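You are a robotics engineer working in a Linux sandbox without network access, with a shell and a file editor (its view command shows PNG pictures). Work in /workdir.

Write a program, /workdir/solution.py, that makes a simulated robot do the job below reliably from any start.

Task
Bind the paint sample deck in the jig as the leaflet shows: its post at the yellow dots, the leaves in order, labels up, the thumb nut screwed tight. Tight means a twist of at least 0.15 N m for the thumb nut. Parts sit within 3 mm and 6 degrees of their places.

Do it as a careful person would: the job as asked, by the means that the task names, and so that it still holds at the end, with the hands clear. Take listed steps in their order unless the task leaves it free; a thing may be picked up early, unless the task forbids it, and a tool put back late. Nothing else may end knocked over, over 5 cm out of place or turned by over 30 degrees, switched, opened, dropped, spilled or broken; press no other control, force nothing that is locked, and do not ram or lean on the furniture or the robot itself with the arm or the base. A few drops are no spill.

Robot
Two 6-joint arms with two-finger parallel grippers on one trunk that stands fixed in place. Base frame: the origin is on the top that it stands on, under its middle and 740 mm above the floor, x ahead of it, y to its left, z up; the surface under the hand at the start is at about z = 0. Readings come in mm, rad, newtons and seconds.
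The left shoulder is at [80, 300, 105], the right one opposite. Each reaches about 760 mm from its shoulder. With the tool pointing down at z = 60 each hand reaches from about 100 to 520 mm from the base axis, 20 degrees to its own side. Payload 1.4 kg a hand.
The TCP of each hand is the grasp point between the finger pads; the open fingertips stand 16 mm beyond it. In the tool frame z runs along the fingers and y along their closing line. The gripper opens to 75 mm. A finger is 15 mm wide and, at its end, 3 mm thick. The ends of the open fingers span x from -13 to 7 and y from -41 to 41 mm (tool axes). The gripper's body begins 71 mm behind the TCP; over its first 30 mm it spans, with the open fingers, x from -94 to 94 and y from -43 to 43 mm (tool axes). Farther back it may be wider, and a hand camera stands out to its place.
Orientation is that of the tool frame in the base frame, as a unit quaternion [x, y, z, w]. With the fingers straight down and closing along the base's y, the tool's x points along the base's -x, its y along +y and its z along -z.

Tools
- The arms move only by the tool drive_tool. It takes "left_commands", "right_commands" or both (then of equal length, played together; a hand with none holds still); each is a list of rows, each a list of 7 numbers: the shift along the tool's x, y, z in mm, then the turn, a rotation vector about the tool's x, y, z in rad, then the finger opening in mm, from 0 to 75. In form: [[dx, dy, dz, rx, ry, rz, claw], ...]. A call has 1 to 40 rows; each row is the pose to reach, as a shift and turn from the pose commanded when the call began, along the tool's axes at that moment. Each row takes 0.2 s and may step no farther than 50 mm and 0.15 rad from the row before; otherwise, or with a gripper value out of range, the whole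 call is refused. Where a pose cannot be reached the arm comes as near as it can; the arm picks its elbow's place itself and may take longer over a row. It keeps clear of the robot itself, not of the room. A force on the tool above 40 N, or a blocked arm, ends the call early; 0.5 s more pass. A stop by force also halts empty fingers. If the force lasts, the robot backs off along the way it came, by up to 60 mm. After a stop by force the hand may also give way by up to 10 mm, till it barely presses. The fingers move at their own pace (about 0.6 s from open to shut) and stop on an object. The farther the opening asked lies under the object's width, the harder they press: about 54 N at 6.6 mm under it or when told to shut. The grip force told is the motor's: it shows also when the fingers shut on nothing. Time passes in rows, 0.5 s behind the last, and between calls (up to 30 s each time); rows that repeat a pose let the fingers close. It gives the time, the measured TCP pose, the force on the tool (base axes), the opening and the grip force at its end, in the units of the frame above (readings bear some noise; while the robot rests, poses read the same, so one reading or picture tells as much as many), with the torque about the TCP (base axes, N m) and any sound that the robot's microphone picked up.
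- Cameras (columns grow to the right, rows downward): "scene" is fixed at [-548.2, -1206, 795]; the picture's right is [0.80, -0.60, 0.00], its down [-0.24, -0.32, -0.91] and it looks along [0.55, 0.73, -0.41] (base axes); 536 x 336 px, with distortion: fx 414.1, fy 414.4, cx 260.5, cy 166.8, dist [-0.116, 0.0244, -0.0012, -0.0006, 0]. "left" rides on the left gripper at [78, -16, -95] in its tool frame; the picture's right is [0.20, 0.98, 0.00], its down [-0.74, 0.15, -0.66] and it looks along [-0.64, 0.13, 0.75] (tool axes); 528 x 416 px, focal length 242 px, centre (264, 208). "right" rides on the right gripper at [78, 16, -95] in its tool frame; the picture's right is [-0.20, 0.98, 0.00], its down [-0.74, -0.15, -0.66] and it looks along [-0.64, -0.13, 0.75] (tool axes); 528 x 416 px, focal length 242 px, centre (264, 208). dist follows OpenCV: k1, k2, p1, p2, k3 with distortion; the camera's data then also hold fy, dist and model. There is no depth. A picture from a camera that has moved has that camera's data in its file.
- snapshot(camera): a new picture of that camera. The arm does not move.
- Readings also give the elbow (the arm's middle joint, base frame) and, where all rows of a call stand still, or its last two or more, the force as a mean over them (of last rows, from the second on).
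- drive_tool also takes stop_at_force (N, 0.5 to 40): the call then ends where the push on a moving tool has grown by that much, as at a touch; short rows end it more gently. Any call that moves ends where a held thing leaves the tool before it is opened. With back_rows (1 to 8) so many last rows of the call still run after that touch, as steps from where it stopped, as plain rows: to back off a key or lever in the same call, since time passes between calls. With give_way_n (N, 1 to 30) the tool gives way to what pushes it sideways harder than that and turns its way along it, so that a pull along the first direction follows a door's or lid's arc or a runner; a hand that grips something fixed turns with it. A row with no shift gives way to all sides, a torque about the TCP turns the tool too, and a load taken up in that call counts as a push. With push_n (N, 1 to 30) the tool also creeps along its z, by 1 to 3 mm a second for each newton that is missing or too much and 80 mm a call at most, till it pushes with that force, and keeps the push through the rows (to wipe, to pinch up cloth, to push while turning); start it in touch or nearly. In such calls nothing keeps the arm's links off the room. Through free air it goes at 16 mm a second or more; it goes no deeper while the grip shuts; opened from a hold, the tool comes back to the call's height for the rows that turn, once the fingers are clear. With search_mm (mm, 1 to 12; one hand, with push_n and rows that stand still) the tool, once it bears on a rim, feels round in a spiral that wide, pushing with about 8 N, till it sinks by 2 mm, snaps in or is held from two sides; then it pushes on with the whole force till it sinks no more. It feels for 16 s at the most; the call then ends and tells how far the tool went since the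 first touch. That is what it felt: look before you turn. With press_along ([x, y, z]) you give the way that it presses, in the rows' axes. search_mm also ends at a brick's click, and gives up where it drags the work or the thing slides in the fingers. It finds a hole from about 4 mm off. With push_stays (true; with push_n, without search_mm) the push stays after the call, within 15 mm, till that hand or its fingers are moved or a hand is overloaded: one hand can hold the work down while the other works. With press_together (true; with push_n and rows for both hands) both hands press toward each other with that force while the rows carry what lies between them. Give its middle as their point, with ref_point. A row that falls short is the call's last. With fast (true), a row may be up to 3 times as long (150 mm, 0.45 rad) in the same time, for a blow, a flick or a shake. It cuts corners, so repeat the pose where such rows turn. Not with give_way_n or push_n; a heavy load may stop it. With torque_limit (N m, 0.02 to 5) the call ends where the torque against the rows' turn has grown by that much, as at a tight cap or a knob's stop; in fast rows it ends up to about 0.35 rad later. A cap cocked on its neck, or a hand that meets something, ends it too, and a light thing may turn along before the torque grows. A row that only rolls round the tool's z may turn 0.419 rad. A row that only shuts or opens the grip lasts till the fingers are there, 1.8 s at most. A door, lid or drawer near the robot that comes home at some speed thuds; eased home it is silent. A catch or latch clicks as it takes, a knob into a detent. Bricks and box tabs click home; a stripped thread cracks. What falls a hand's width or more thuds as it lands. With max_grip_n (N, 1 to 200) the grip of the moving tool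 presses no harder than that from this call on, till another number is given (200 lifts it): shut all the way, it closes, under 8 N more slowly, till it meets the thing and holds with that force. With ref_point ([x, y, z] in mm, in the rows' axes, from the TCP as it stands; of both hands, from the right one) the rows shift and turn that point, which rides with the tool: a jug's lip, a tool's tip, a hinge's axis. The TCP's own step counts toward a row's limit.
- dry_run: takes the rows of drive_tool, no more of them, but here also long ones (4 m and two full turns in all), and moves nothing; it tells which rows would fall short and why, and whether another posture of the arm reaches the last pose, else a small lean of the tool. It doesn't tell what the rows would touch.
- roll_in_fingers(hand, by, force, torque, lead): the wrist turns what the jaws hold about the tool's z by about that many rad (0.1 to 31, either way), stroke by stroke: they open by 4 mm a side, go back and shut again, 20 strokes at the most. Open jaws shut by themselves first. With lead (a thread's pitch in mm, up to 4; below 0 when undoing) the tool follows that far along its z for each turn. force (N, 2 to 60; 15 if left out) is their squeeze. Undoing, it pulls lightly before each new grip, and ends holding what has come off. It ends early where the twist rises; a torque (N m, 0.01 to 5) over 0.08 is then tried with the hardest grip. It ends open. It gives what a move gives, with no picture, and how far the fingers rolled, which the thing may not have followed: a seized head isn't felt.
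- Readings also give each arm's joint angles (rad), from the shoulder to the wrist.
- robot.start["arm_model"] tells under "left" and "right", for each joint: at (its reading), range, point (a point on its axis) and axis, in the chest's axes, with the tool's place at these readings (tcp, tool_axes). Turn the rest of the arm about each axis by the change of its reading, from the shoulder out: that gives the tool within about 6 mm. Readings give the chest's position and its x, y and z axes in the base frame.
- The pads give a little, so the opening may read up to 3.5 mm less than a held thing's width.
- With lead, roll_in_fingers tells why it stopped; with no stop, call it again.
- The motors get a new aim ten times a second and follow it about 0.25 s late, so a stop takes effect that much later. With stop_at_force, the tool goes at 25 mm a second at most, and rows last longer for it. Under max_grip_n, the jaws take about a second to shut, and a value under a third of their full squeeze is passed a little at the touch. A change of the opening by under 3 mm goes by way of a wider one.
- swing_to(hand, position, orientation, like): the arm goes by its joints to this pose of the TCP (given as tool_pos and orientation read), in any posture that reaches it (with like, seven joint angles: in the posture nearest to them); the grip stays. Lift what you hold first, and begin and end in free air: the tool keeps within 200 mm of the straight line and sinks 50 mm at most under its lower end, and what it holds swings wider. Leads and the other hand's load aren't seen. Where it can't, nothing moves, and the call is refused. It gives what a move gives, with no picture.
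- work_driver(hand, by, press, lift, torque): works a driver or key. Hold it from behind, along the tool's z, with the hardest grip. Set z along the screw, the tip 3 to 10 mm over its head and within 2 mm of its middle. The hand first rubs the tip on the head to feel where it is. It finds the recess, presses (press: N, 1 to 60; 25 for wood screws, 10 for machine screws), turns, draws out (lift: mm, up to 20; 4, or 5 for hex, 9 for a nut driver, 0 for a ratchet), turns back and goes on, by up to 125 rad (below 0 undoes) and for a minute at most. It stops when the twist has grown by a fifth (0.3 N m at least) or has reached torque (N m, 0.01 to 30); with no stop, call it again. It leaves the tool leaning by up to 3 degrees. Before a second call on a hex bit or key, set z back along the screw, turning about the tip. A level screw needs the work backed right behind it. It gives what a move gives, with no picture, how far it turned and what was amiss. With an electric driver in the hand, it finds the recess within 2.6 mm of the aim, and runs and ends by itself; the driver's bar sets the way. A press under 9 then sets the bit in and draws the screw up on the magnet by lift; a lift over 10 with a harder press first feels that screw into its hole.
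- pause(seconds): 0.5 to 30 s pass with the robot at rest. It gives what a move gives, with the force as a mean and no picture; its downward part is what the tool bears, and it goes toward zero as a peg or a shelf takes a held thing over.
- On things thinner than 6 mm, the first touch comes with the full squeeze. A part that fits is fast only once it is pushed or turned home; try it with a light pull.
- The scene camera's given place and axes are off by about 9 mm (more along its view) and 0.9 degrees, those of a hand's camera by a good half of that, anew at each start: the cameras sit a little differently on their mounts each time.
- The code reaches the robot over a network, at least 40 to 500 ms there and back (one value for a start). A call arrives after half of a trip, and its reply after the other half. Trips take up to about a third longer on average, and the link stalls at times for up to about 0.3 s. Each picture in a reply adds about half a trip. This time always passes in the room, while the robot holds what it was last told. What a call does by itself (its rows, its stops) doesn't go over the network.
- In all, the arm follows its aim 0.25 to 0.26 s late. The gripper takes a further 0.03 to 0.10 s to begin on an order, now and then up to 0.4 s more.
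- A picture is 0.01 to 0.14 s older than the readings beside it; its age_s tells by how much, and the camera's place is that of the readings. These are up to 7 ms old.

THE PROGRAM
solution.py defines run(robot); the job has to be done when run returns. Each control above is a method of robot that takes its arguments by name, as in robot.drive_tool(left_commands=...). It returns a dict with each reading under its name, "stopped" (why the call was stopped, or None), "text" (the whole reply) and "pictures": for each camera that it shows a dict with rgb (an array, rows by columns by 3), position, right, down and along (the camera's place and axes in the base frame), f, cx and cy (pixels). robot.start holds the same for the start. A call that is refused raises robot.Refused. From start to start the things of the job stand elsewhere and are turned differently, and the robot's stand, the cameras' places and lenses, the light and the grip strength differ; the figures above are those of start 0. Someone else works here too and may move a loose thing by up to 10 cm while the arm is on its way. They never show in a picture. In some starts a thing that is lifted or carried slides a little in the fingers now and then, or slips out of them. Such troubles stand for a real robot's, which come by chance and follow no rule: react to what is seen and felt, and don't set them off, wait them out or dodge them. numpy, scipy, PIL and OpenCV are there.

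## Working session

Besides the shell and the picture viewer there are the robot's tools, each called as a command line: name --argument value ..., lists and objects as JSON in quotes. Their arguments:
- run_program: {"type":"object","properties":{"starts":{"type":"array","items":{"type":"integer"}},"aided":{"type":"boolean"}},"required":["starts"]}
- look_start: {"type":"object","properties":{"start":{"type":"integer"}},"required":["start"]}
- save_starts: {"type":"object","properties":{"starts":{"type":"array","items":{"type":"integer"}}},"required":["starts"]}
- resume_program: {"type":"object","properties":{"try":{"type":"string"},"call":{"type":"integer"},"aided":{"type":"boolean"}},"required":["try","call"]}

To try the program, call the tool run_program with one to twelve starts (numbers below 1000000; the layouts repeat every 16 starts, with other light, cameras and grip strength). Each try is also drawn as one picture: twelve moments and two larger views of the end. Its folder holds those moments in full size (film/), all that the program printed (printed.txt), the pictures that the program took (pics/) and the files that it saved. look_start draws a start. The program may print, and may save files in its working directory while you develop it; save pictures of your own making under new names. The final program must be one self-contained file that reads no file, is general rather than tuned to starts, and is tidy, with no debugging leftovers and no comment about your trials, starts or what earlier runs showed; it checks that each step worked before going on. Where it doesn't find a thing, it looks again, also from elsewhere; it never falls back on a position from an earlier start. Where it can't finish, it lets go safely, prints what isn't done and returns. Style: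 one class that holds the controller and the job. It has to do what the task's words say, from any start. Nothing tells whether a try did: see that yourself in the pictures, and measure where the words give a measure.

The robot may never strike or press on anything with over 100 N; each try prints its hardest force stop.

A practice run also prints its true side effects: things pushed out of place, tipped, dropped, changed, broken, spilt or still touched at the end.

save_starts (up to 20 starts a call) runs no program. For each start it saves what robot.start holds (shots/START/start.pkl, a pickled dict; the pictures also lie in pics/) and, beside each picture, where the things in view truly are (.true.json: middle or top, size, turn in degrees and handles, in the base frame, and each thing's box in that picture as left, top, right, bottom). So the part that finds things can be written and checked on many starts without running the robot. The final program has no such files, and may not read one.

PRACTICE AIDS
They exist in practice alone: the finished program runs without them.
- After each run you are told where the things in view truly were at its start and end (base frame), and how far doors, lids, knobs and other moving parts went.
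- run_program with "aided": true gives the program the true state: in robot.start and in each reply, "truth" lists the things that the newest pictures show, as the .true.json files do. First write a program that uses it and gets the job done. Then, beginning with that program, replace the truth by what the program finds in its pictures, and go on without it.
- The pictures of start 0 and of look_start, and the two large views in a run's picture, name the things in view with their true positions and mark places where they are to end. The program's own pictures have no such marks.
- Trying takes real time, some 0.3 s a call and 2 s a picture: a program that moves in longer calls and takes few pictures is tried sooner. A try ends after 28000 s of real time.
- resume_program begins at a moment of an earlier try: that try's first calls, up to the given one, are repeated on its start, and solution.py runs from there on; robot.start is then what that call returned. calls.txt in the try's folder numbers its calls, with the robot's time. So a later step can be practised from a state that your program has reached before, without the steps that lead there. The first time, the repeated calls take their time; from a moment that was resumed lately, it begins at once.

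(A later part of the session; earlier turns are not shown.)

```bash
cd /workdir && ls && wc -l src/*.py && cat tails/n4.py tails/log.py
```

```text
base.py
build.py
bundle.py
dev.py
ed.py
err1.py
err2.py
fake.py
fing.pkl
fr1.py
fr2.py
fr3.py
g6.py
geo1.py
geo2.py
geo3.py
geo4.py
geo5.py
jig.pkl
jv.pkl
kin.py
lab.py
mkresume.py
mont.py
obs.pkl
old
pics
runs
shots
solution.py
src
start0
t1.py
t10.py
t11.py
t12.py
t13.py
t14.py
t15.py
t16.py
t17.py
t18.py
t2.py
t3.py
t4.py
t5.py
t6.py
t7.py
t8.py
t9.py
tab.py
tails
v
zoom.py
  123 src/10_geom.py
  103 src/20_shapes.py
  111 src/30_view.py
   92 src/40_things.py
  247 src/50_arm.py
   79 src/60_see.py
   95 src/62_track.py
   42 src/70_find.py
   81 src/72_plan.py
  168 src/74_hand.py
 1141 total
def run(robot):
    R=Logger(robot); b=restore(R,BLOB)
    try:
        arm=next(a for a in b.arms if a.held); nut=b.nut
        def rep(tag,look=True):
            r=R.last; v=b.picture(arm); f=b.track(v,b.jig); g=b.track(v,nut); t=R.truth['thumb nut']; j=R.truth['back cover']; jg=R.truth['binding jig']
            print(R.n,tag,'h',round(heading_of(b.tool(arm))/DEG%360-180),'nut',g and (inverse(b.seat(nut))@b.placed(nut))[:3,3].round(1),'true',t['centre'],t['yaw'],j['centre'],j['yaw'],jg['centre'][:2],jg['yaw'],'F',r[arm.name+'_wrist_force'],'M',r[arm.name+'_wrist_torque'][2],r[arm.name+'_width'])
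        def turn_to(a0,a1,z0,z1,**k):
            n=int(abs(a1-a0)/(8*DEG))+1; q=arm.q; ps=[]
            for s in np.linspace(0,1,n+1)[1:]:
                q=b.posture(arm,b.facing(arm,nut,b.seat(nut)@pose((0,0,z0+s*(z1-z0))),grip,a0+s*(a1-a0)),q,MARGIN/3); ps.append(q)
            return b.follow(arm,ps,touching=True,**k)
        def lead():
            T=b.tool(arm); dx,dy=b.seat(nut)[:2,3]-arm.point[0,:2]; return wrap(heading_of(T)-np.pi-np.arctan2(dy,dx))
        grip=pointing_down(0,0,-11,0,5*DEG)@pose(-TIP); z=0
        arm.held=None; b.fingers(arm,38); b.assume(nut,b.placed(nut),SHIFTED,b.jig)
        turn_to(lead(),90*DEG,z,z); rep('back')
        b.fingers(arm,0,50); arm.held=nut; b.assume(nut,b.placed(nut),SHIFTED*.5,arm); a=90*DEG
        for k in range(22):
            r=turn_to(a,a-6*DEG,z-2,z-2); a-=6*DEG; rep('step'); print('     ',[l for l in r['text'].split('\n') if not l.startswith(('left_','right_','chest','truth','time'))],r['left_gripper_force']) if k==0 or 'sound' in r['text'] else 0
            if r['left_wrist_torque'][2]>1.3: break
    except Exception: say(_tb.format_exc()[-600:])
import pickle as _pk, traceback as _tb, time as _time
np.set_printoptions(precision=2,suppress=True,linewidth=200)
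class Logger:
    def __init__(s,r):
        s.r=r; s._l={}; s.start=r.start; s.Refused=r.Refused; s.f=open('log.pkl','wb'); s.n=0; s.t=r.start.get('time_s',0); s.truth={}; s.put('start',{},r.start)
    def put(s,name,kw,rep):
        d=dict(rep)
        if d.get('pictures'): d['pictures']={c:{**p,'rgb':cv2.imencode('.png',np.ascontiguousarray(p['rgb']),[cv2.IMWRITE_PNG_COMPRESSION,1])[1].tobytes()} for c,p in d['pictures'].items()}
        s.t=d.get('time_s',s.t); s.last={**getattr(s,'_l',{}),**rep} if name!='start' else dict(rep); s._l=s.last
        tr=d.get('truth') or []
        for t in (tr['things'] if isinstance(tr,dict) else tr): s.truth[t['name']]=t
        _pk.dump((name,kw,d),s.f); s.f.flush()
    def __getattr__(s,name):
        def call(**kw):
            try: rep=getattr(s.r,name)(**kw)
            except s.Refused as e:
                s.put(name,kw,{'refused':str(e)}); print('REFUSED',name,str(e)[:200]); raise
            s.n+=1; s.put(name,kw,rep)
            if rep.get('stopped'): print('  #%d STOP'%s.n,name,str(rep['stopped'])[:160])
            return rep
        return call
import builtins as _bi, base64 as _b64
_dev=open('dev.txt','w')
def print(*a,**k): _bi.print(*a,file=_dev,flush=True)
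def say(*a): print(*a); _bi.print(*a)
def restore(R,blob):
    b=DeckBinder.__new__(DeckBinder); b.__dict__.update(_pk.loads(_b64.b64decode(blob))); b.robot=R
    for t,(n,shape,probes) in zip(b.things,THINGS):
        if t is not b.jig: t.shape,t.probes=shape,probes
    return b
```

resume_program --try "020_start5" --call 481 --aided true

```text
start 5: the program ran to its end; ended at 964 s after 48 calls; force stops 0; side effects: swatch nut is still touched; picture: runs/021_start5/film.png
truly, at the start (base frame, mm): binding jig middle [280.0, 50.0, 31.0], turned -90.0 degrees; back cover middle [403.0, -213.0, 38.0], turned 180.0 degrees; purple sample leaf middle [253.0, 301.0, 20.0], turned -89.0 degrees; blue sample leaf middle [335.0, -213.0, 20.0], turned 180.0 degrees; teal sample leaf middle [251.0, 437.0, 20.0], turned -89.0 degrees; green sample leaf middle [254.0, 165.0, 20.0], turned -89.0 degrees; yellow sample leaf middle [471.0, -213.0, 20.0], turned 180.0 degrees; orange sample leaf middle [252.0, 369.0, 20.0], turned -89.0 degrees; red sample leaf middle [254.0, 233.0, 20.0], turned -89.0 degrees; front cover middle [267.0, -213.0, 20.0], turned 180.0 degrees; cover board middle [335.0, -213.0, 12.0], turned 180.0 degrees; blue printed t-shirt middle [365.0, -437.0, 37.0], its own corners (two of the hem, then the upper outer ends) [[285.0, -445.0, 6.0], [358.0, -429.0, 5.0], [411.0, -537.0, 5.0], [309.0, -367.0, 5.0]], the middle of its top edge [457.0, -461.0, 6.0], 20% lying open; shirt tub middle [370.0, -450.0, 45.0], turned -90.0 degrees; leaf board middle [253.0, 301.0, 9.0], turned -89.0 degrees; sample deck leaflet middle [524.0, 123.0, 133.0], turned -86.0 degrees; yellow gift box lid middle [420.0, 420.0, -188.0], turned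 to -0.0 degrees (shut 90.0, open 0.0)
truly, at the end (base frame, mm): binding jig middle [280.0, 50.0, 31.0], turned -90.0 degrees; back cover middle [281.0, 50.0, 46.0], turned -91.0 degrees; purple sample leaf middle [281.0, 50.0, 32.0], turned -91.0 degrees; blue sample leaf middle [281.0, 50.0, 35.0], turned -91.0 degrees; teal sample leaf middle [281.0, 50.0, 38.0], turned -91.0 degrees; green sample leaf middle [280.0, 50.0, 41.0], turned -90.0 degrees; yellow sample leaf middle [280.0, 51.0, 44.0], turned -90.0 degrees; orange sample leaf middle [280.0, 51.0, 47.0], turned -90.0 degrees; red sample leaf middle [280.0, 51.0, 50.0], turned -90.0 degrees; front cover middle [280.0, 51.0, 53.0], turned -90.0 degrees; black washer middle [338.0, 50.0, 55.0], turned 158.0 degrees; thumb nut middle [338.0, 50.0, 63.0], turned 50.0 degrees; cover board middle [335.0, -213.0, 12.0], turned -180.0 degrees; sample deck leaflet middle [524.0, 123.0, 133.0], turned -86.0 degrees; blue printed t-shirt middle [365.0, -437.0, 37.0], its own corners (two of the hem, then the upper outer ends) [[285.0, -445.0, 6.0], [358.0, -429.0, 5.0], [411.0, -537.0, 5.0], [309.0, -367.0, 5.0]], the middle of its top edge [457.0, -461.0, 6.0], 20% lying open; shirt tub middle [370.0, -450.0, 45.0], turned -90.0 degrees
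truly, parts that move: yellow gift box lid turns from 90 (shut) to 0 (open) degrees: -0 at the start, -0 to -0 on the way, -0 at the end
```

```bash
cd /workdir && cat runs/021_start5/dev.txt | cut -c1-260; cat src/10_geom.py src/20_shapes.py src/30_view.py
```

```text
3 back h 48 nut [-0.6 -0.7  0.9] true [337.0, 50.0, 63.0] 136.0 [280.0, 50.0, 45.0] -91.0 [280.0, 50.0] -90.0 F [3.3, -3.1, 1.3] M -0.1 38.1
6 step h 44 nut [-0.6 -0.5  0.8] true [337.0, 50.0, 63.0] 132.0 [280.0, 50.0, 46.0] -91.0 [280.0, 50.0] -90.0 F [-4.9, 0.8, -0.4] M 0.35 25.0
      ["left joints allow a turn about the tool's z of: [3.665, -0.524]"] 51.8
8 step h 38 nut [-0.5 -0.6  1.2] true [337.0, 50.0, 63.0] 127.0 [280.0, 50.0, 46.0] -91.0 [280.0, 50.0] -90.0 F [-7.1, 3.7, 1.4] M 0.44 25.0
10 step h 32 nut [-0.4 -0.5  1.3] true [337.0, 50.0, 63.0] 121.0 [280.0, 50.0, 46.0] -91.0 [280.0, 50.0] -90.0 F [-6.0, 4.2, 0.4] M 0.45 25.0
12 step h 27 nut [-0.5 -0.5  1.2] true [337.0, 50.0, 63.0] 115.0 [280.0, 50.0, 46.0] -91.0 [280.0, 50.0] -90.0 F [-4.8, 2.3, 0.0] M 0.51 25.0
14 step h 21 nut [-0.4 -0.7  1.2] true [337.0, 50.0, 63.0] 110.0 [280.0, 50.0, 46.0] -91.0 [280.0, 50.0] -90.0 F [-5.3, 4.2, -0.2] M 0.51 25.0
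16 step h 16 nut [-0.5 -0.2  1.2] true [338.0, 50.0, 63.0] 104.0 [281.0, 50.0, 46.0] -91.0 [280.0, 50.0] -90.0 F [-1.4, 0.2, 0.1] M 0.59 25.0
18 step h 10 nut [-0.4 -0.3  1.1] true [338.0, 50.0, 63.0] 99.0 [281.0, 50.0, 46.0] -91.0 [280.0, 50.0] -90.0 F [-7.4, 4.4, 0.4] M 0.63 25.0
20 step h 4 nut [-0.2  0.1  1.1] true [338.0, 50.0, 63.0] 95.0 [281.0, 50.0, 46.0] -91.0 [280.0, 50.0] -90.0 F [-5.4, 2.4, -0.6] M 0.63 25.0
22 step h -3 nut [-0.4  0.   1.1] true [338.0, 50.0, 63.0] 95.0 [281.0, 50.0, 46.0] -91.0 [280.0, 50.0] -90.0 F [-5.0, 4.2, -0.1] M 0.39 24.6
24 step h -10 nut [-0.5  0.3  1.4] true [338.0, 50.0, 63.0] 94.0 [281.0, 50.0, 46.0] -91.0 [280.0, 50.0] -90.0 F [2.7, -2.9, 1.2] M 0.29 24.0
26 step h -16 nut [0.1 0.3 1.7] true [338.0, 50.0, 63.0] 94.0 [281.0, 50.0, 46.0] -91.0 [280.0, 50.0] -90.0 F [-5.5, 6.1, 0.4] M 0.25 23.4
28 step h -20 nut [0.2 0.3 1.7] true [338.0, 50.0, 63.0] 94.0 [281.0, 50.0, 46.0] -91.0 [280.0, 50.0] -90.0 F [-3.7, 2.4, 0.3] M 0.6 23.0
30 step h -25 nut [0.  0.5 1.8] true [338.0, 50.0, 63.0] 89.0 [281.0, 50.0, 46.0] -91.0 [280.0, 50.0] -90.0 F [-5.2, 3.5, -0.2] M 0.77 23.0
32 step h -31 nut [-1.5  0.2  3.6] true [338.0, 50.0, 63.0] 84.0 [281.0, 50.0, 46.0] -91.0 [280.0, 50.0] -90.0 F [-0.3, -0.6, 0.2] M 0.76 23.0
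34 step h -36 nut [-1.4  0.7  3.3] true [338.0, 50.0, 63.0] 78.0 [281.0, 50.0, 46.0] -91.0 [280.0, 50.0] -90.0 F [-3.2, 2.4, 1.2] M 0.84 23.0
36 step h -42 nut [-1.   0.6  2.9] true [338.0, 50.0, 63.0] 73.0 [281.0, 50.0, 46.0] -91.0 [280.0, 50.0] -90.0 F [-3.5, 4.2, 0.2] M 0.87 23.0
38 step h -48 nut [-0.4  0.8  2. ] true [338.0, 50.0, 63.0] 68.0 [281.0, 50.0, 46.0] -91.0 [280.0, 50.0] -90.0 F [1.8, -3.6, 2.9] M 0.94 23.0
40 step h -53 nut [-0.3  0.7  1.8] true [338.0, 50.0, 63.0] 63.0 [281.0, 50.0, 46.0] -91.0 [280.0, 50.0] -90.0 F [3.9, -6.1, 2.2] M 0.97 23.0
42 step h -59 nut [-0.4  1.   1.6] true [338.0, 50.0, 63.0] 57.0 [281.0, 50.0, 46.0] -91.0 [280.0, 50.0] -90.0 F [2.6, -3.7, 1.0] M 0.95 23.4
44 step h -65 nut [-0.2  1.2  2. ] true [338.0, 50.0, 63.0] 52.0 [281.0, 50.0, 46.0] -91.0 [280.0, 50.0] -90.0 F [4.0, -5.5, 1.8] M 1.09 23.4
46 step h -72 nut [-0.6  2.   1.7] true [338.0, 50.0, 63.0] 51.0 [281.0, 50.0, 46.0] -91.0 [280.0, 50.0] -90.0 F [2.8, -5.1, 1.9] M 0.9 24.0
48 step h -79 nut [0.1 0.9 1.3] true [338.0, 50.0, 63.0] 50.0 [281.0, 50.0, 46.0] -91.0 [280.0, 50.0] -90.0 F [3.7, -5.9, 2.5] M 0.78 24.3
"""Binds the paint sample deck: back cover, seven leaves, front cover, washer and thumb nut.

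Lengths are in mm, angles in rad, poses are 4 x 4 matrices. The hand cameras fit edge models of the
parts to their pictures; one Kalman filter holds the parts' poses and the errors of arms and cameras.
"""
import contextlib
import functools
import itertools
from types import SimpleNamespace

import cv2
import numpy as np
from scipy.spatial import ConvexHull
from scipy.spatial.transform import Rotation

DEG = np.pi / 180
UP = np.array([0.0, 0.0, 1.0])
ORIGIN = np.zeros(3)


# ---------------------------------------------------------------- poses

def turn(vector):
    return cv2.Rodrigues(np.array(vector, float))[0]


def turn_of(matrix):
    return Rotation.from_matrix(matrix).as_rotvec()


def pose(place=ORIGIN, axes=None):
    T = np.eye(4)
    T[:3, 3] = place
    if axes is not None:
        T[:3, :3] = axes
    return T


def flat(x, y, z, heading=0.0):
    return pose((x, y, z), turn((0, 0, heading)))


def pointing_down(x, y, z, heading=0.0, pitch=0.0):
    """A tool pose whose camera looks along the heading, the fingers leaning forward by the pitch."""
    return flat(x, y, z, heading) @ pose(axes=turn((0, np.pi - pitch, 0)))


def inverse(T):
    return pose(-T[:3, :3].T @ T[:3, 3], T[:3, :3].T)


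def carry(T, points):
    return np.asarray(points, float) @ T[:3, :3].T + T[:3, 3]


def nudge(step):
    return pose(step[:3], turn(step[3:]))


def step_of(T):
    return np.concatenate([T[:3, 3], turn_of(T[:3, :3])])


def raised(T, height):
    return pose(height * UP) @ T


def heading_of(T):
    return np.arctan2(T[1, 0], T[0, 0])


def tilt_of(T):
    return np.arccos(np.clip(T[2, 2], -1, 1))


def wrap(angle):
    return (angle + np.pi) % (2 * np.pi) - np.pi


def length(v):
    return np.linalg.norm(v, axis=-1)


def unit(v):
    return v / np.maximum(length(v)[..., None], 1e-9)


# ---------------------------------------------------------------- arm kinematics

def forward(arm, q):
    """The tool's pose at these joint angles, and its Jacobian (base axes, about the TCP)."""
    R, shift = np.eye(3), ORIGIN
    axes, points = np.empty((6, 3)), np.empty((6, 3))
    for j in range(6):
        axes[j], points[j] = R @ arm.axis[j], R @ arm.point[j] + shift
        R = R @ turn(arm.axis[j] * (q[j] - arm.rest[j]))
        shift = points[j] - R @ arm.point[j]
    T = pose(shift, R) @ arm.home
    return T, np.vstack([np.cross(axes, T[:3, 3] - points).T, axes.T])


def solve(arm, goal, q=None, margin=0.0):
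    """Joint angles for a tool pose, kept a margin off their limits; out of reach, the place counts most."""
    if q is None:
        dx, dy = goal[:2, 3] - arm.point[0, :2]
        bearing = np.arctan2(dy, dx)
        q = arm.rest.copy()
        q[0] = bearing * arm.axis[0, 2]
        q[5] = wrap(heading_of(goal) + np.pi - bearing) * arm.axis[5, 2]
    weight = np.array([1, 1, 1, 50, 50, 50])
    low, high = arm.low + margin, arm.high - margin
    q = np.clip(q, low, high)
    for _ in range(30):
        T, J = forward(arm, q)
        miss = weight * np.concatenate([goal[:3, 3] - T[:3, 3], turn_of(goal[:3, :3] @ T[:3, :3].T)])
        J = J * weight[:, None]
        step = np.linalg.solve(J.T @ J + 9 * np.eye(6), J.T @ miss)
        J = J * ~(((q <= low) & (step < 0)) | ((q >= high) & (step > 0)))
        step = np.linalg.solve(J.T @ J + 9 * np.eye(6), J.T @ miss)
        q = np.clip(q + step * min(1.0, 0.5 / max(np.abs(step).max(), 1e-9)), low, high)
        if np.abs(step).max() < 5e-5:
            break
    return q

# ---------------------------------------------------------------- edge models

def box(x, y, z):
    return np.array(list(itertools.product(x, y, z)), float)


def rounded_box(x, y, bottom, top, cut):
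    return np.concatenate([box((-x + a, x - a), (-y + b, y - b), (bottom + c, top - c)) for a, b, c in cut * (1 - np.eye(3))])


def ring(x, y, z, radius, n=24):
    a = np.arange(n) * 2 * np.pi / n
    return np.c_[x + radius * np.cos(a), y + radius * np.sin(a), np.full(n, float(z))]


def oblong(x0, x1, y, z=0.0):
    return np.array([(x0, y, z), (x1, y, z), (x1, -y, z), (x0, -y, z)], float)


def make_shape(solids, marks=(), spacing=3.0):
    """Convex solids and outlines on their top, both as (tag, corners), kept as points along their edges."""
    edges, hulls = [], []
    for tag, corners in solids:
        hull = ConvexHull(corners)
        hulls.append((np.unique(hull.equations.round(6), axis=0), hull.points))
        for i, k in itertools.product(range(len(hull.neighbors)), range(3)):
            j = hull.neighbors[i, k]
            a, b = hull.equations[i, :3], hull.equations[j, :3]
            if tag and i < j and a @ b < 0.9999:
                edges.append((tag, *hull.points[np.delete(hull.simplices[i], k)], a, b, a @ b > 0.94 or tag == "rounded"))
    for tag, outline in marks:
        edges += [(tag, p, q, UP, UP, False) for p, q in zip(outline, np.roll(outline, -1, 0))]
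    rows = []
    for tag, p, q, a, b, smooth in edges:
        n = max(1, int(length(q - p) / spacing))
        rows += [(tag, p + (q - p) * (i + 0.5) / n, unit(q - p), a, b, smooth) for i in range(n)]
    names = ("tag", "point", "along", "face_a", "face_b", "smooth")
    return SimpleNamespace(solids=hulls, **dict(zip(names, map(np.array, zip(*rows)))))


def hidden_by(shape, points, eye):
    """Which points lie behind one of the shape's solids, seen from the eye (all in the shape's frame)."""
    hidden = np.zeros(len(points), bool)
    for planes, _ in shape.solids:
        rate = (eye - points) @ planes[:, :3].T
        rate = np.where(np.abs(rate) < 1e-9, 1e-9, rate)
        t = -(points @ planes[:, :3].T + planes[:, 3] + 0.05) / rate
        hidden |= np.where(rate < 0, t, 0).max(1).clip(0) < np.where(rate > 0, t, 1).min(1).clip(None, 1)
    return hidden


def distance_to(shape, points):
    """About how far each point lies outside the shape."""
    return np.min([(points @ planes[:, :3].T + planes[:, 3]).max(1) for planes, _ in shape.solids], axis=0)


@functools.lru_cache(16)
def hand_shape(width):
    """The fingers at an opening and the gripper's body, in the tool's frame."""
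    solids = [("", box((-70, 8), (-70, 70), (-85, -58)))]
    for side in (1, -1):
        def level(z, far, inner, outer):
            return [(x, side * (width / 2 + y), z) for x, y in ((6.8, inner), (far, inner), (6.8, outer), (far, inner + 1.5))]
        knee = level(-10.2, -28.6, 1.1, 7.4)
        solids += [("finger", np.array(level(16, -3.5, -0.1, 2.8) + [(-15.5, side * (width / 2 + 0.4), 5.2)] + knee)),
                   ("finger", np.array(knee + level(-48, -61, 3.0, 22.8))),
                   ("", np.array(level(-48, -61, 3.0, 22.8) + level(-58, -69, 3.3, 27)))]
    return make_shape(solids)


def hand_points(width):
    """Points on the fingers and under the gripper's body, in the tool's frame."""
    return np.r_[hand_shape(width).point, box(np.linspace(-94, 94, 20), np.linspace(-43, 43, 9), (-71,))]


# A part's frame lies in the middle of its top face, the post's in its tip, the jig's under its middle; x points to the post.
POST_X, POST_HEIGHT, THICK = 57.0, 36.0, 3.0
JIG_BASE, JIG_BED, JIG_STOP, JIG_TOP = 10.1, 26.7, 29.4, 60.8
PLATE = ("rim", box((-75, 75), (-23, 23), (-THICK, 0)))
HOLE = ("hole", ring(POST_X, 0, 0, 3.4, 16))
LEAF = make_shape([PLATE], [HOLE, ("label", oblong(-67.2, -42.8, 20.2))])
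FRONT_COVER = make_shape([PLATE], [HOLE, ("label", oblong(-66.7, -43.3, 19.8))])
SHAFT = [np.r_[ring(0, 0, -POST_HEIGHT, 2.5), ring(0, 0, -14, 2.5)], np.r_[ring(0, 0, -14, 3), ring(0, 0, -1.3, 3), ring(0, 0, -0.3, 2)]]
POST = make_shape([("rounded", corners) for corners in SHAFT], spacing=1.2)
BACK_COVER = make_shape([PLATE] + [("rounded", corners + (POST_X, 0, POST_HEIGHT)) for corners in SHAFT])
WASHER = make_shape([("rim", np.r_[ring(0, 0, 0, 10.8, 32), ring(0, 0, -THICK, 10.8, 32)])], [("hole", ring(0, 0, 0, 3.35, 16))])
NUT = make_shape([("rim", np.r_[ring(0, 0, 0, 12.85, 32), ring(0, 0, -10, 12.85, 32)]),
                  ("", np.r_[ring(0, 0, -10, 6), ring(0, 0, -13, 6)])], [("hole", ring(0, 0, 0, 3.0, 16))])


def jig_shape(plates=0):
    """The jig, with as many plates in it as hide some of its edges."""
    solids = [("rounded", rounded_box(95.2, 45, 1.8, JIG_BASE, 1.55)), ("rounded", rounded_box(70.4, 17.9, 5, JIG_BED, 0.85))]
    if plates:
        solids.append(("", box((-75.5, 75.5), (-23.5, 23.5), (JIG_BED - 1, JIG_BED + plates * THICK - 0.5))))
    for side in (1, -1):
        solids.append(("stop", box((side * 76.1, side * 85.2), (-11.8, 11.8), (JIG_BASE, JIG_STOP))))
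        for ends, top in (((51.4, 65.1), 34.6), ((-51.5, -65.3), JIG_TOP)):
            profile = ((24, JIG_BASE), (24, top - 5.3), (27.1, top), (33, top), (33, JIG_BASE))
            solids.append(("guide", np.array([(x, side * y, z) for x in ends for y, z in profile])))
    return make_shape(solids, [("dot", ring(82.3, side * 30.2, JIG_BASE + 0.1, 8.2, 16)) for side in (1, -1)])


# ---------------------------------------------------------------- pictures (poses in the camera's frame)

GAMMA = 1.4


def make_view(picture):
    rgb = np.asarray(picture["rgb"], np.float32)[..., :3]
    return SimpleNamespace(rgb=rgb, f=picture["f"], centre=np.array([picture["cx"], picture["cy"]]) - 0.5,
                           size=np.array(rgb.shape[1::-1]), tone=cv2.GaussianBlur((rgb + 4) ** GAMMA, (0, 0), 0.6),
                           blocked=np.zeros(rgb.shape[:2], np.uint8), colours={})


def masked(view, blocked):
    return SimpleNamespace(**{**vars(view), "blocked": blocked, "colours": {}})


def project(view, points):
    return view.f * points[..., :2] / np.maximum(points[..., 2:], 1.0) + view.centre


def in_sight(view, pixels):
    u, v = np.clip(pixels.round(), 0, view.size - 1).astype(int).T
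    return ((pixels >= 2) & (pixels < view.size - 3)).all(-1) & (view.blocked[v, u] == 0)


def silhouette(view, shape, T, grow=0):
    """The pixels that a shape covers, grown or shrunk by some."""
    mask = np.zeros_like(view.blocked)
    for _, corners in shape.solids:
        points = carry(T, corners)
        if points[:, 2].min() > 5:
            cv2.fillConvexPoly(mask, cv2.convexHull((project(view, points) * 16).astype(np.int32)), 1, shift=4)
    disc = cv2.getStructuringElement(cv2.MORPH_ELLIPSE, (2 * abs(grow) + 1,) * 2)
    return (cv2.dilate if grow > 0 else cv2.erode)(mask, disc)


def sample(image, pixels):
    grid = pixels.reshape(-1, pixels.shape[-2], 2).astype(np.float32)
    values = cv2.remap(image, grid, None, cv2.INTER_LINEAR, borderMode=cv2.BORDER_CONSTANT)
    return values.reshape(pixels.shape[:-1] + image.shape[2:])


def visible_edges(view, shape, T, others=()):
    """Indices of the shape's edge points that the camera should see, past other (shape, pose) pairs."""
    eye = inverse(T)[:3, 3]
    to_eye = unit(eye - shape.point)
    a, b = (to_eye * shape.face_a).sum(1), (to_eye * shape.face_b).sum(1)
    points = carry(T, shape.point)
    seen = np.where(shape.smooth, a * b < 0, np.maximum(a, b) > 0.02) & (points[:, 2] > 20)
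    seen &= np.abs((to_eye * shape.along).sum(1)) < 0.97
    index = np.flatnonzero(seen & in_sight(view, project(view, points)))
    for other, place in ((shape, T), *others):
        back = inverse(place)
        index = index[~hidden_by(other, carry(back, points[index]), back[:3, 3])]
    return index


def finger_edges(view, shape, T):
    """The edge points on the outline of the fingers."""
    index = visible_edges(view, shape, T)
    index = index[shape.point[index, 2] > -42]
    u, v = project(view, carry(T, shape.point[index])).round().astype(int).T
    return index[silhouette(view, shape, T, -2)[v, u] == 0]


def match_edges(view, shape, T, index, reach):
    """For each edge point the picture's edge across it, within reach: its pixel, normal and strength."""
    points = carry(T, shape.point[index])
    pixels = project(view, points)
    along = unit(project(view, points + 0.1 * shape.along[index] @ T[:3, :3].T) - pixels)
    normal = along[:, ::-1] * (1, -1)
    offsets = np.arange(-reach - 1.5, reach + 1.6, 0.5)
    line = pixels[:, None] + offsets[:, None] * normal[:, None]
    profile = sum(sample(view.tone, np.clip(line + k * along[:, None], 0, view.size - 1)) for k in (-1.2, 0, 1.2)) / 3
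    change = (profile[:, 4:] - profile[:, :-4]) * profile.mean(1, keepdims=True) ** (0.5 / GAMMA - 1) / (2 * GAMMA)
    grey = change.mean(2, keepdims=True)
    strength = np.sqrt(grey[..., 0] ** 2 + 2.0 * ((change - grey) ** 2).sum(2))
    left, mid, right = strength[:, :-2], strength[:, 1:-1], strength[:, 2:]
    offsets = offsets[3:-3]
    score = np.sqrt(mid) * np.exp(-0.5 * (offsets / (0.7 * reach)) ** 2) * ((mid >= left) & (mid > right))
    rows, best = np.arange(len(index)), score.argmax(1)
    left, mid, right = left[rows, best], mid[rows, best], right[rows, best]
    shift = offsets[best] + 0.25 * (right - left) / np.maximum(2 * mid - left - right, 1e-6)
    found = score[rows, best] > 0
    return pixels + np.where(found, shift, 0)[:, None] * normal, normal, np.where(found, mid, 0)


def fit_edges(view, shape, start, spread, reach, select):
    """The shape's pose near a start of known covariance, from the edge points that select(pose) names.

    Gives the pose, the curvature and slope of the picture's cost there, and which points were confirmed.
    """
    T, prior = start, np.linalg.inv(spread)
    for reach in np.maximum(reach * 0.75 ** np.arange(int(np.log(reach / 2) / 0.29) + 3), 2.0):
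        index = select(T)
        if len(index) < 10:
            return None
        found, normal, strength = match_edges(view, shape, T, index, reach)
        for _ in range(2):
            points = carry(T, shape.point[index])
            miss = ((project(view, points) - found) * normal).sum(1)
            rate = np.c_[normal, -(normal * points[:, :2]).sum(1) / points[:, 2]] * (view.f / points[:, 2:]) @ T[:3, :3]
            J = np.c_[rate, np.cross(shape.point[index], rate)]
            weight = (np.minimum(strength, 1) / (1 + (miss / (0.25 * reach)) ** 2) / (0.35 * reach)) ** 2
            curvature, slope = J.T @ (J * weight[:, None]), J.T @ (weight * miss)
            step = -np.linalg.solve(curvature + prior, slope + prior @ step_of(inverse(start) @ T))
            T = T @ nudge(step)
    good = (np.abs(miss) < 0.8) & (strength > 0.45)
    return SimpleNamespace(pose=T, curvature=curvature, slope=slope + curvature @ step, index=index, good=good, quality=good.mean())
```

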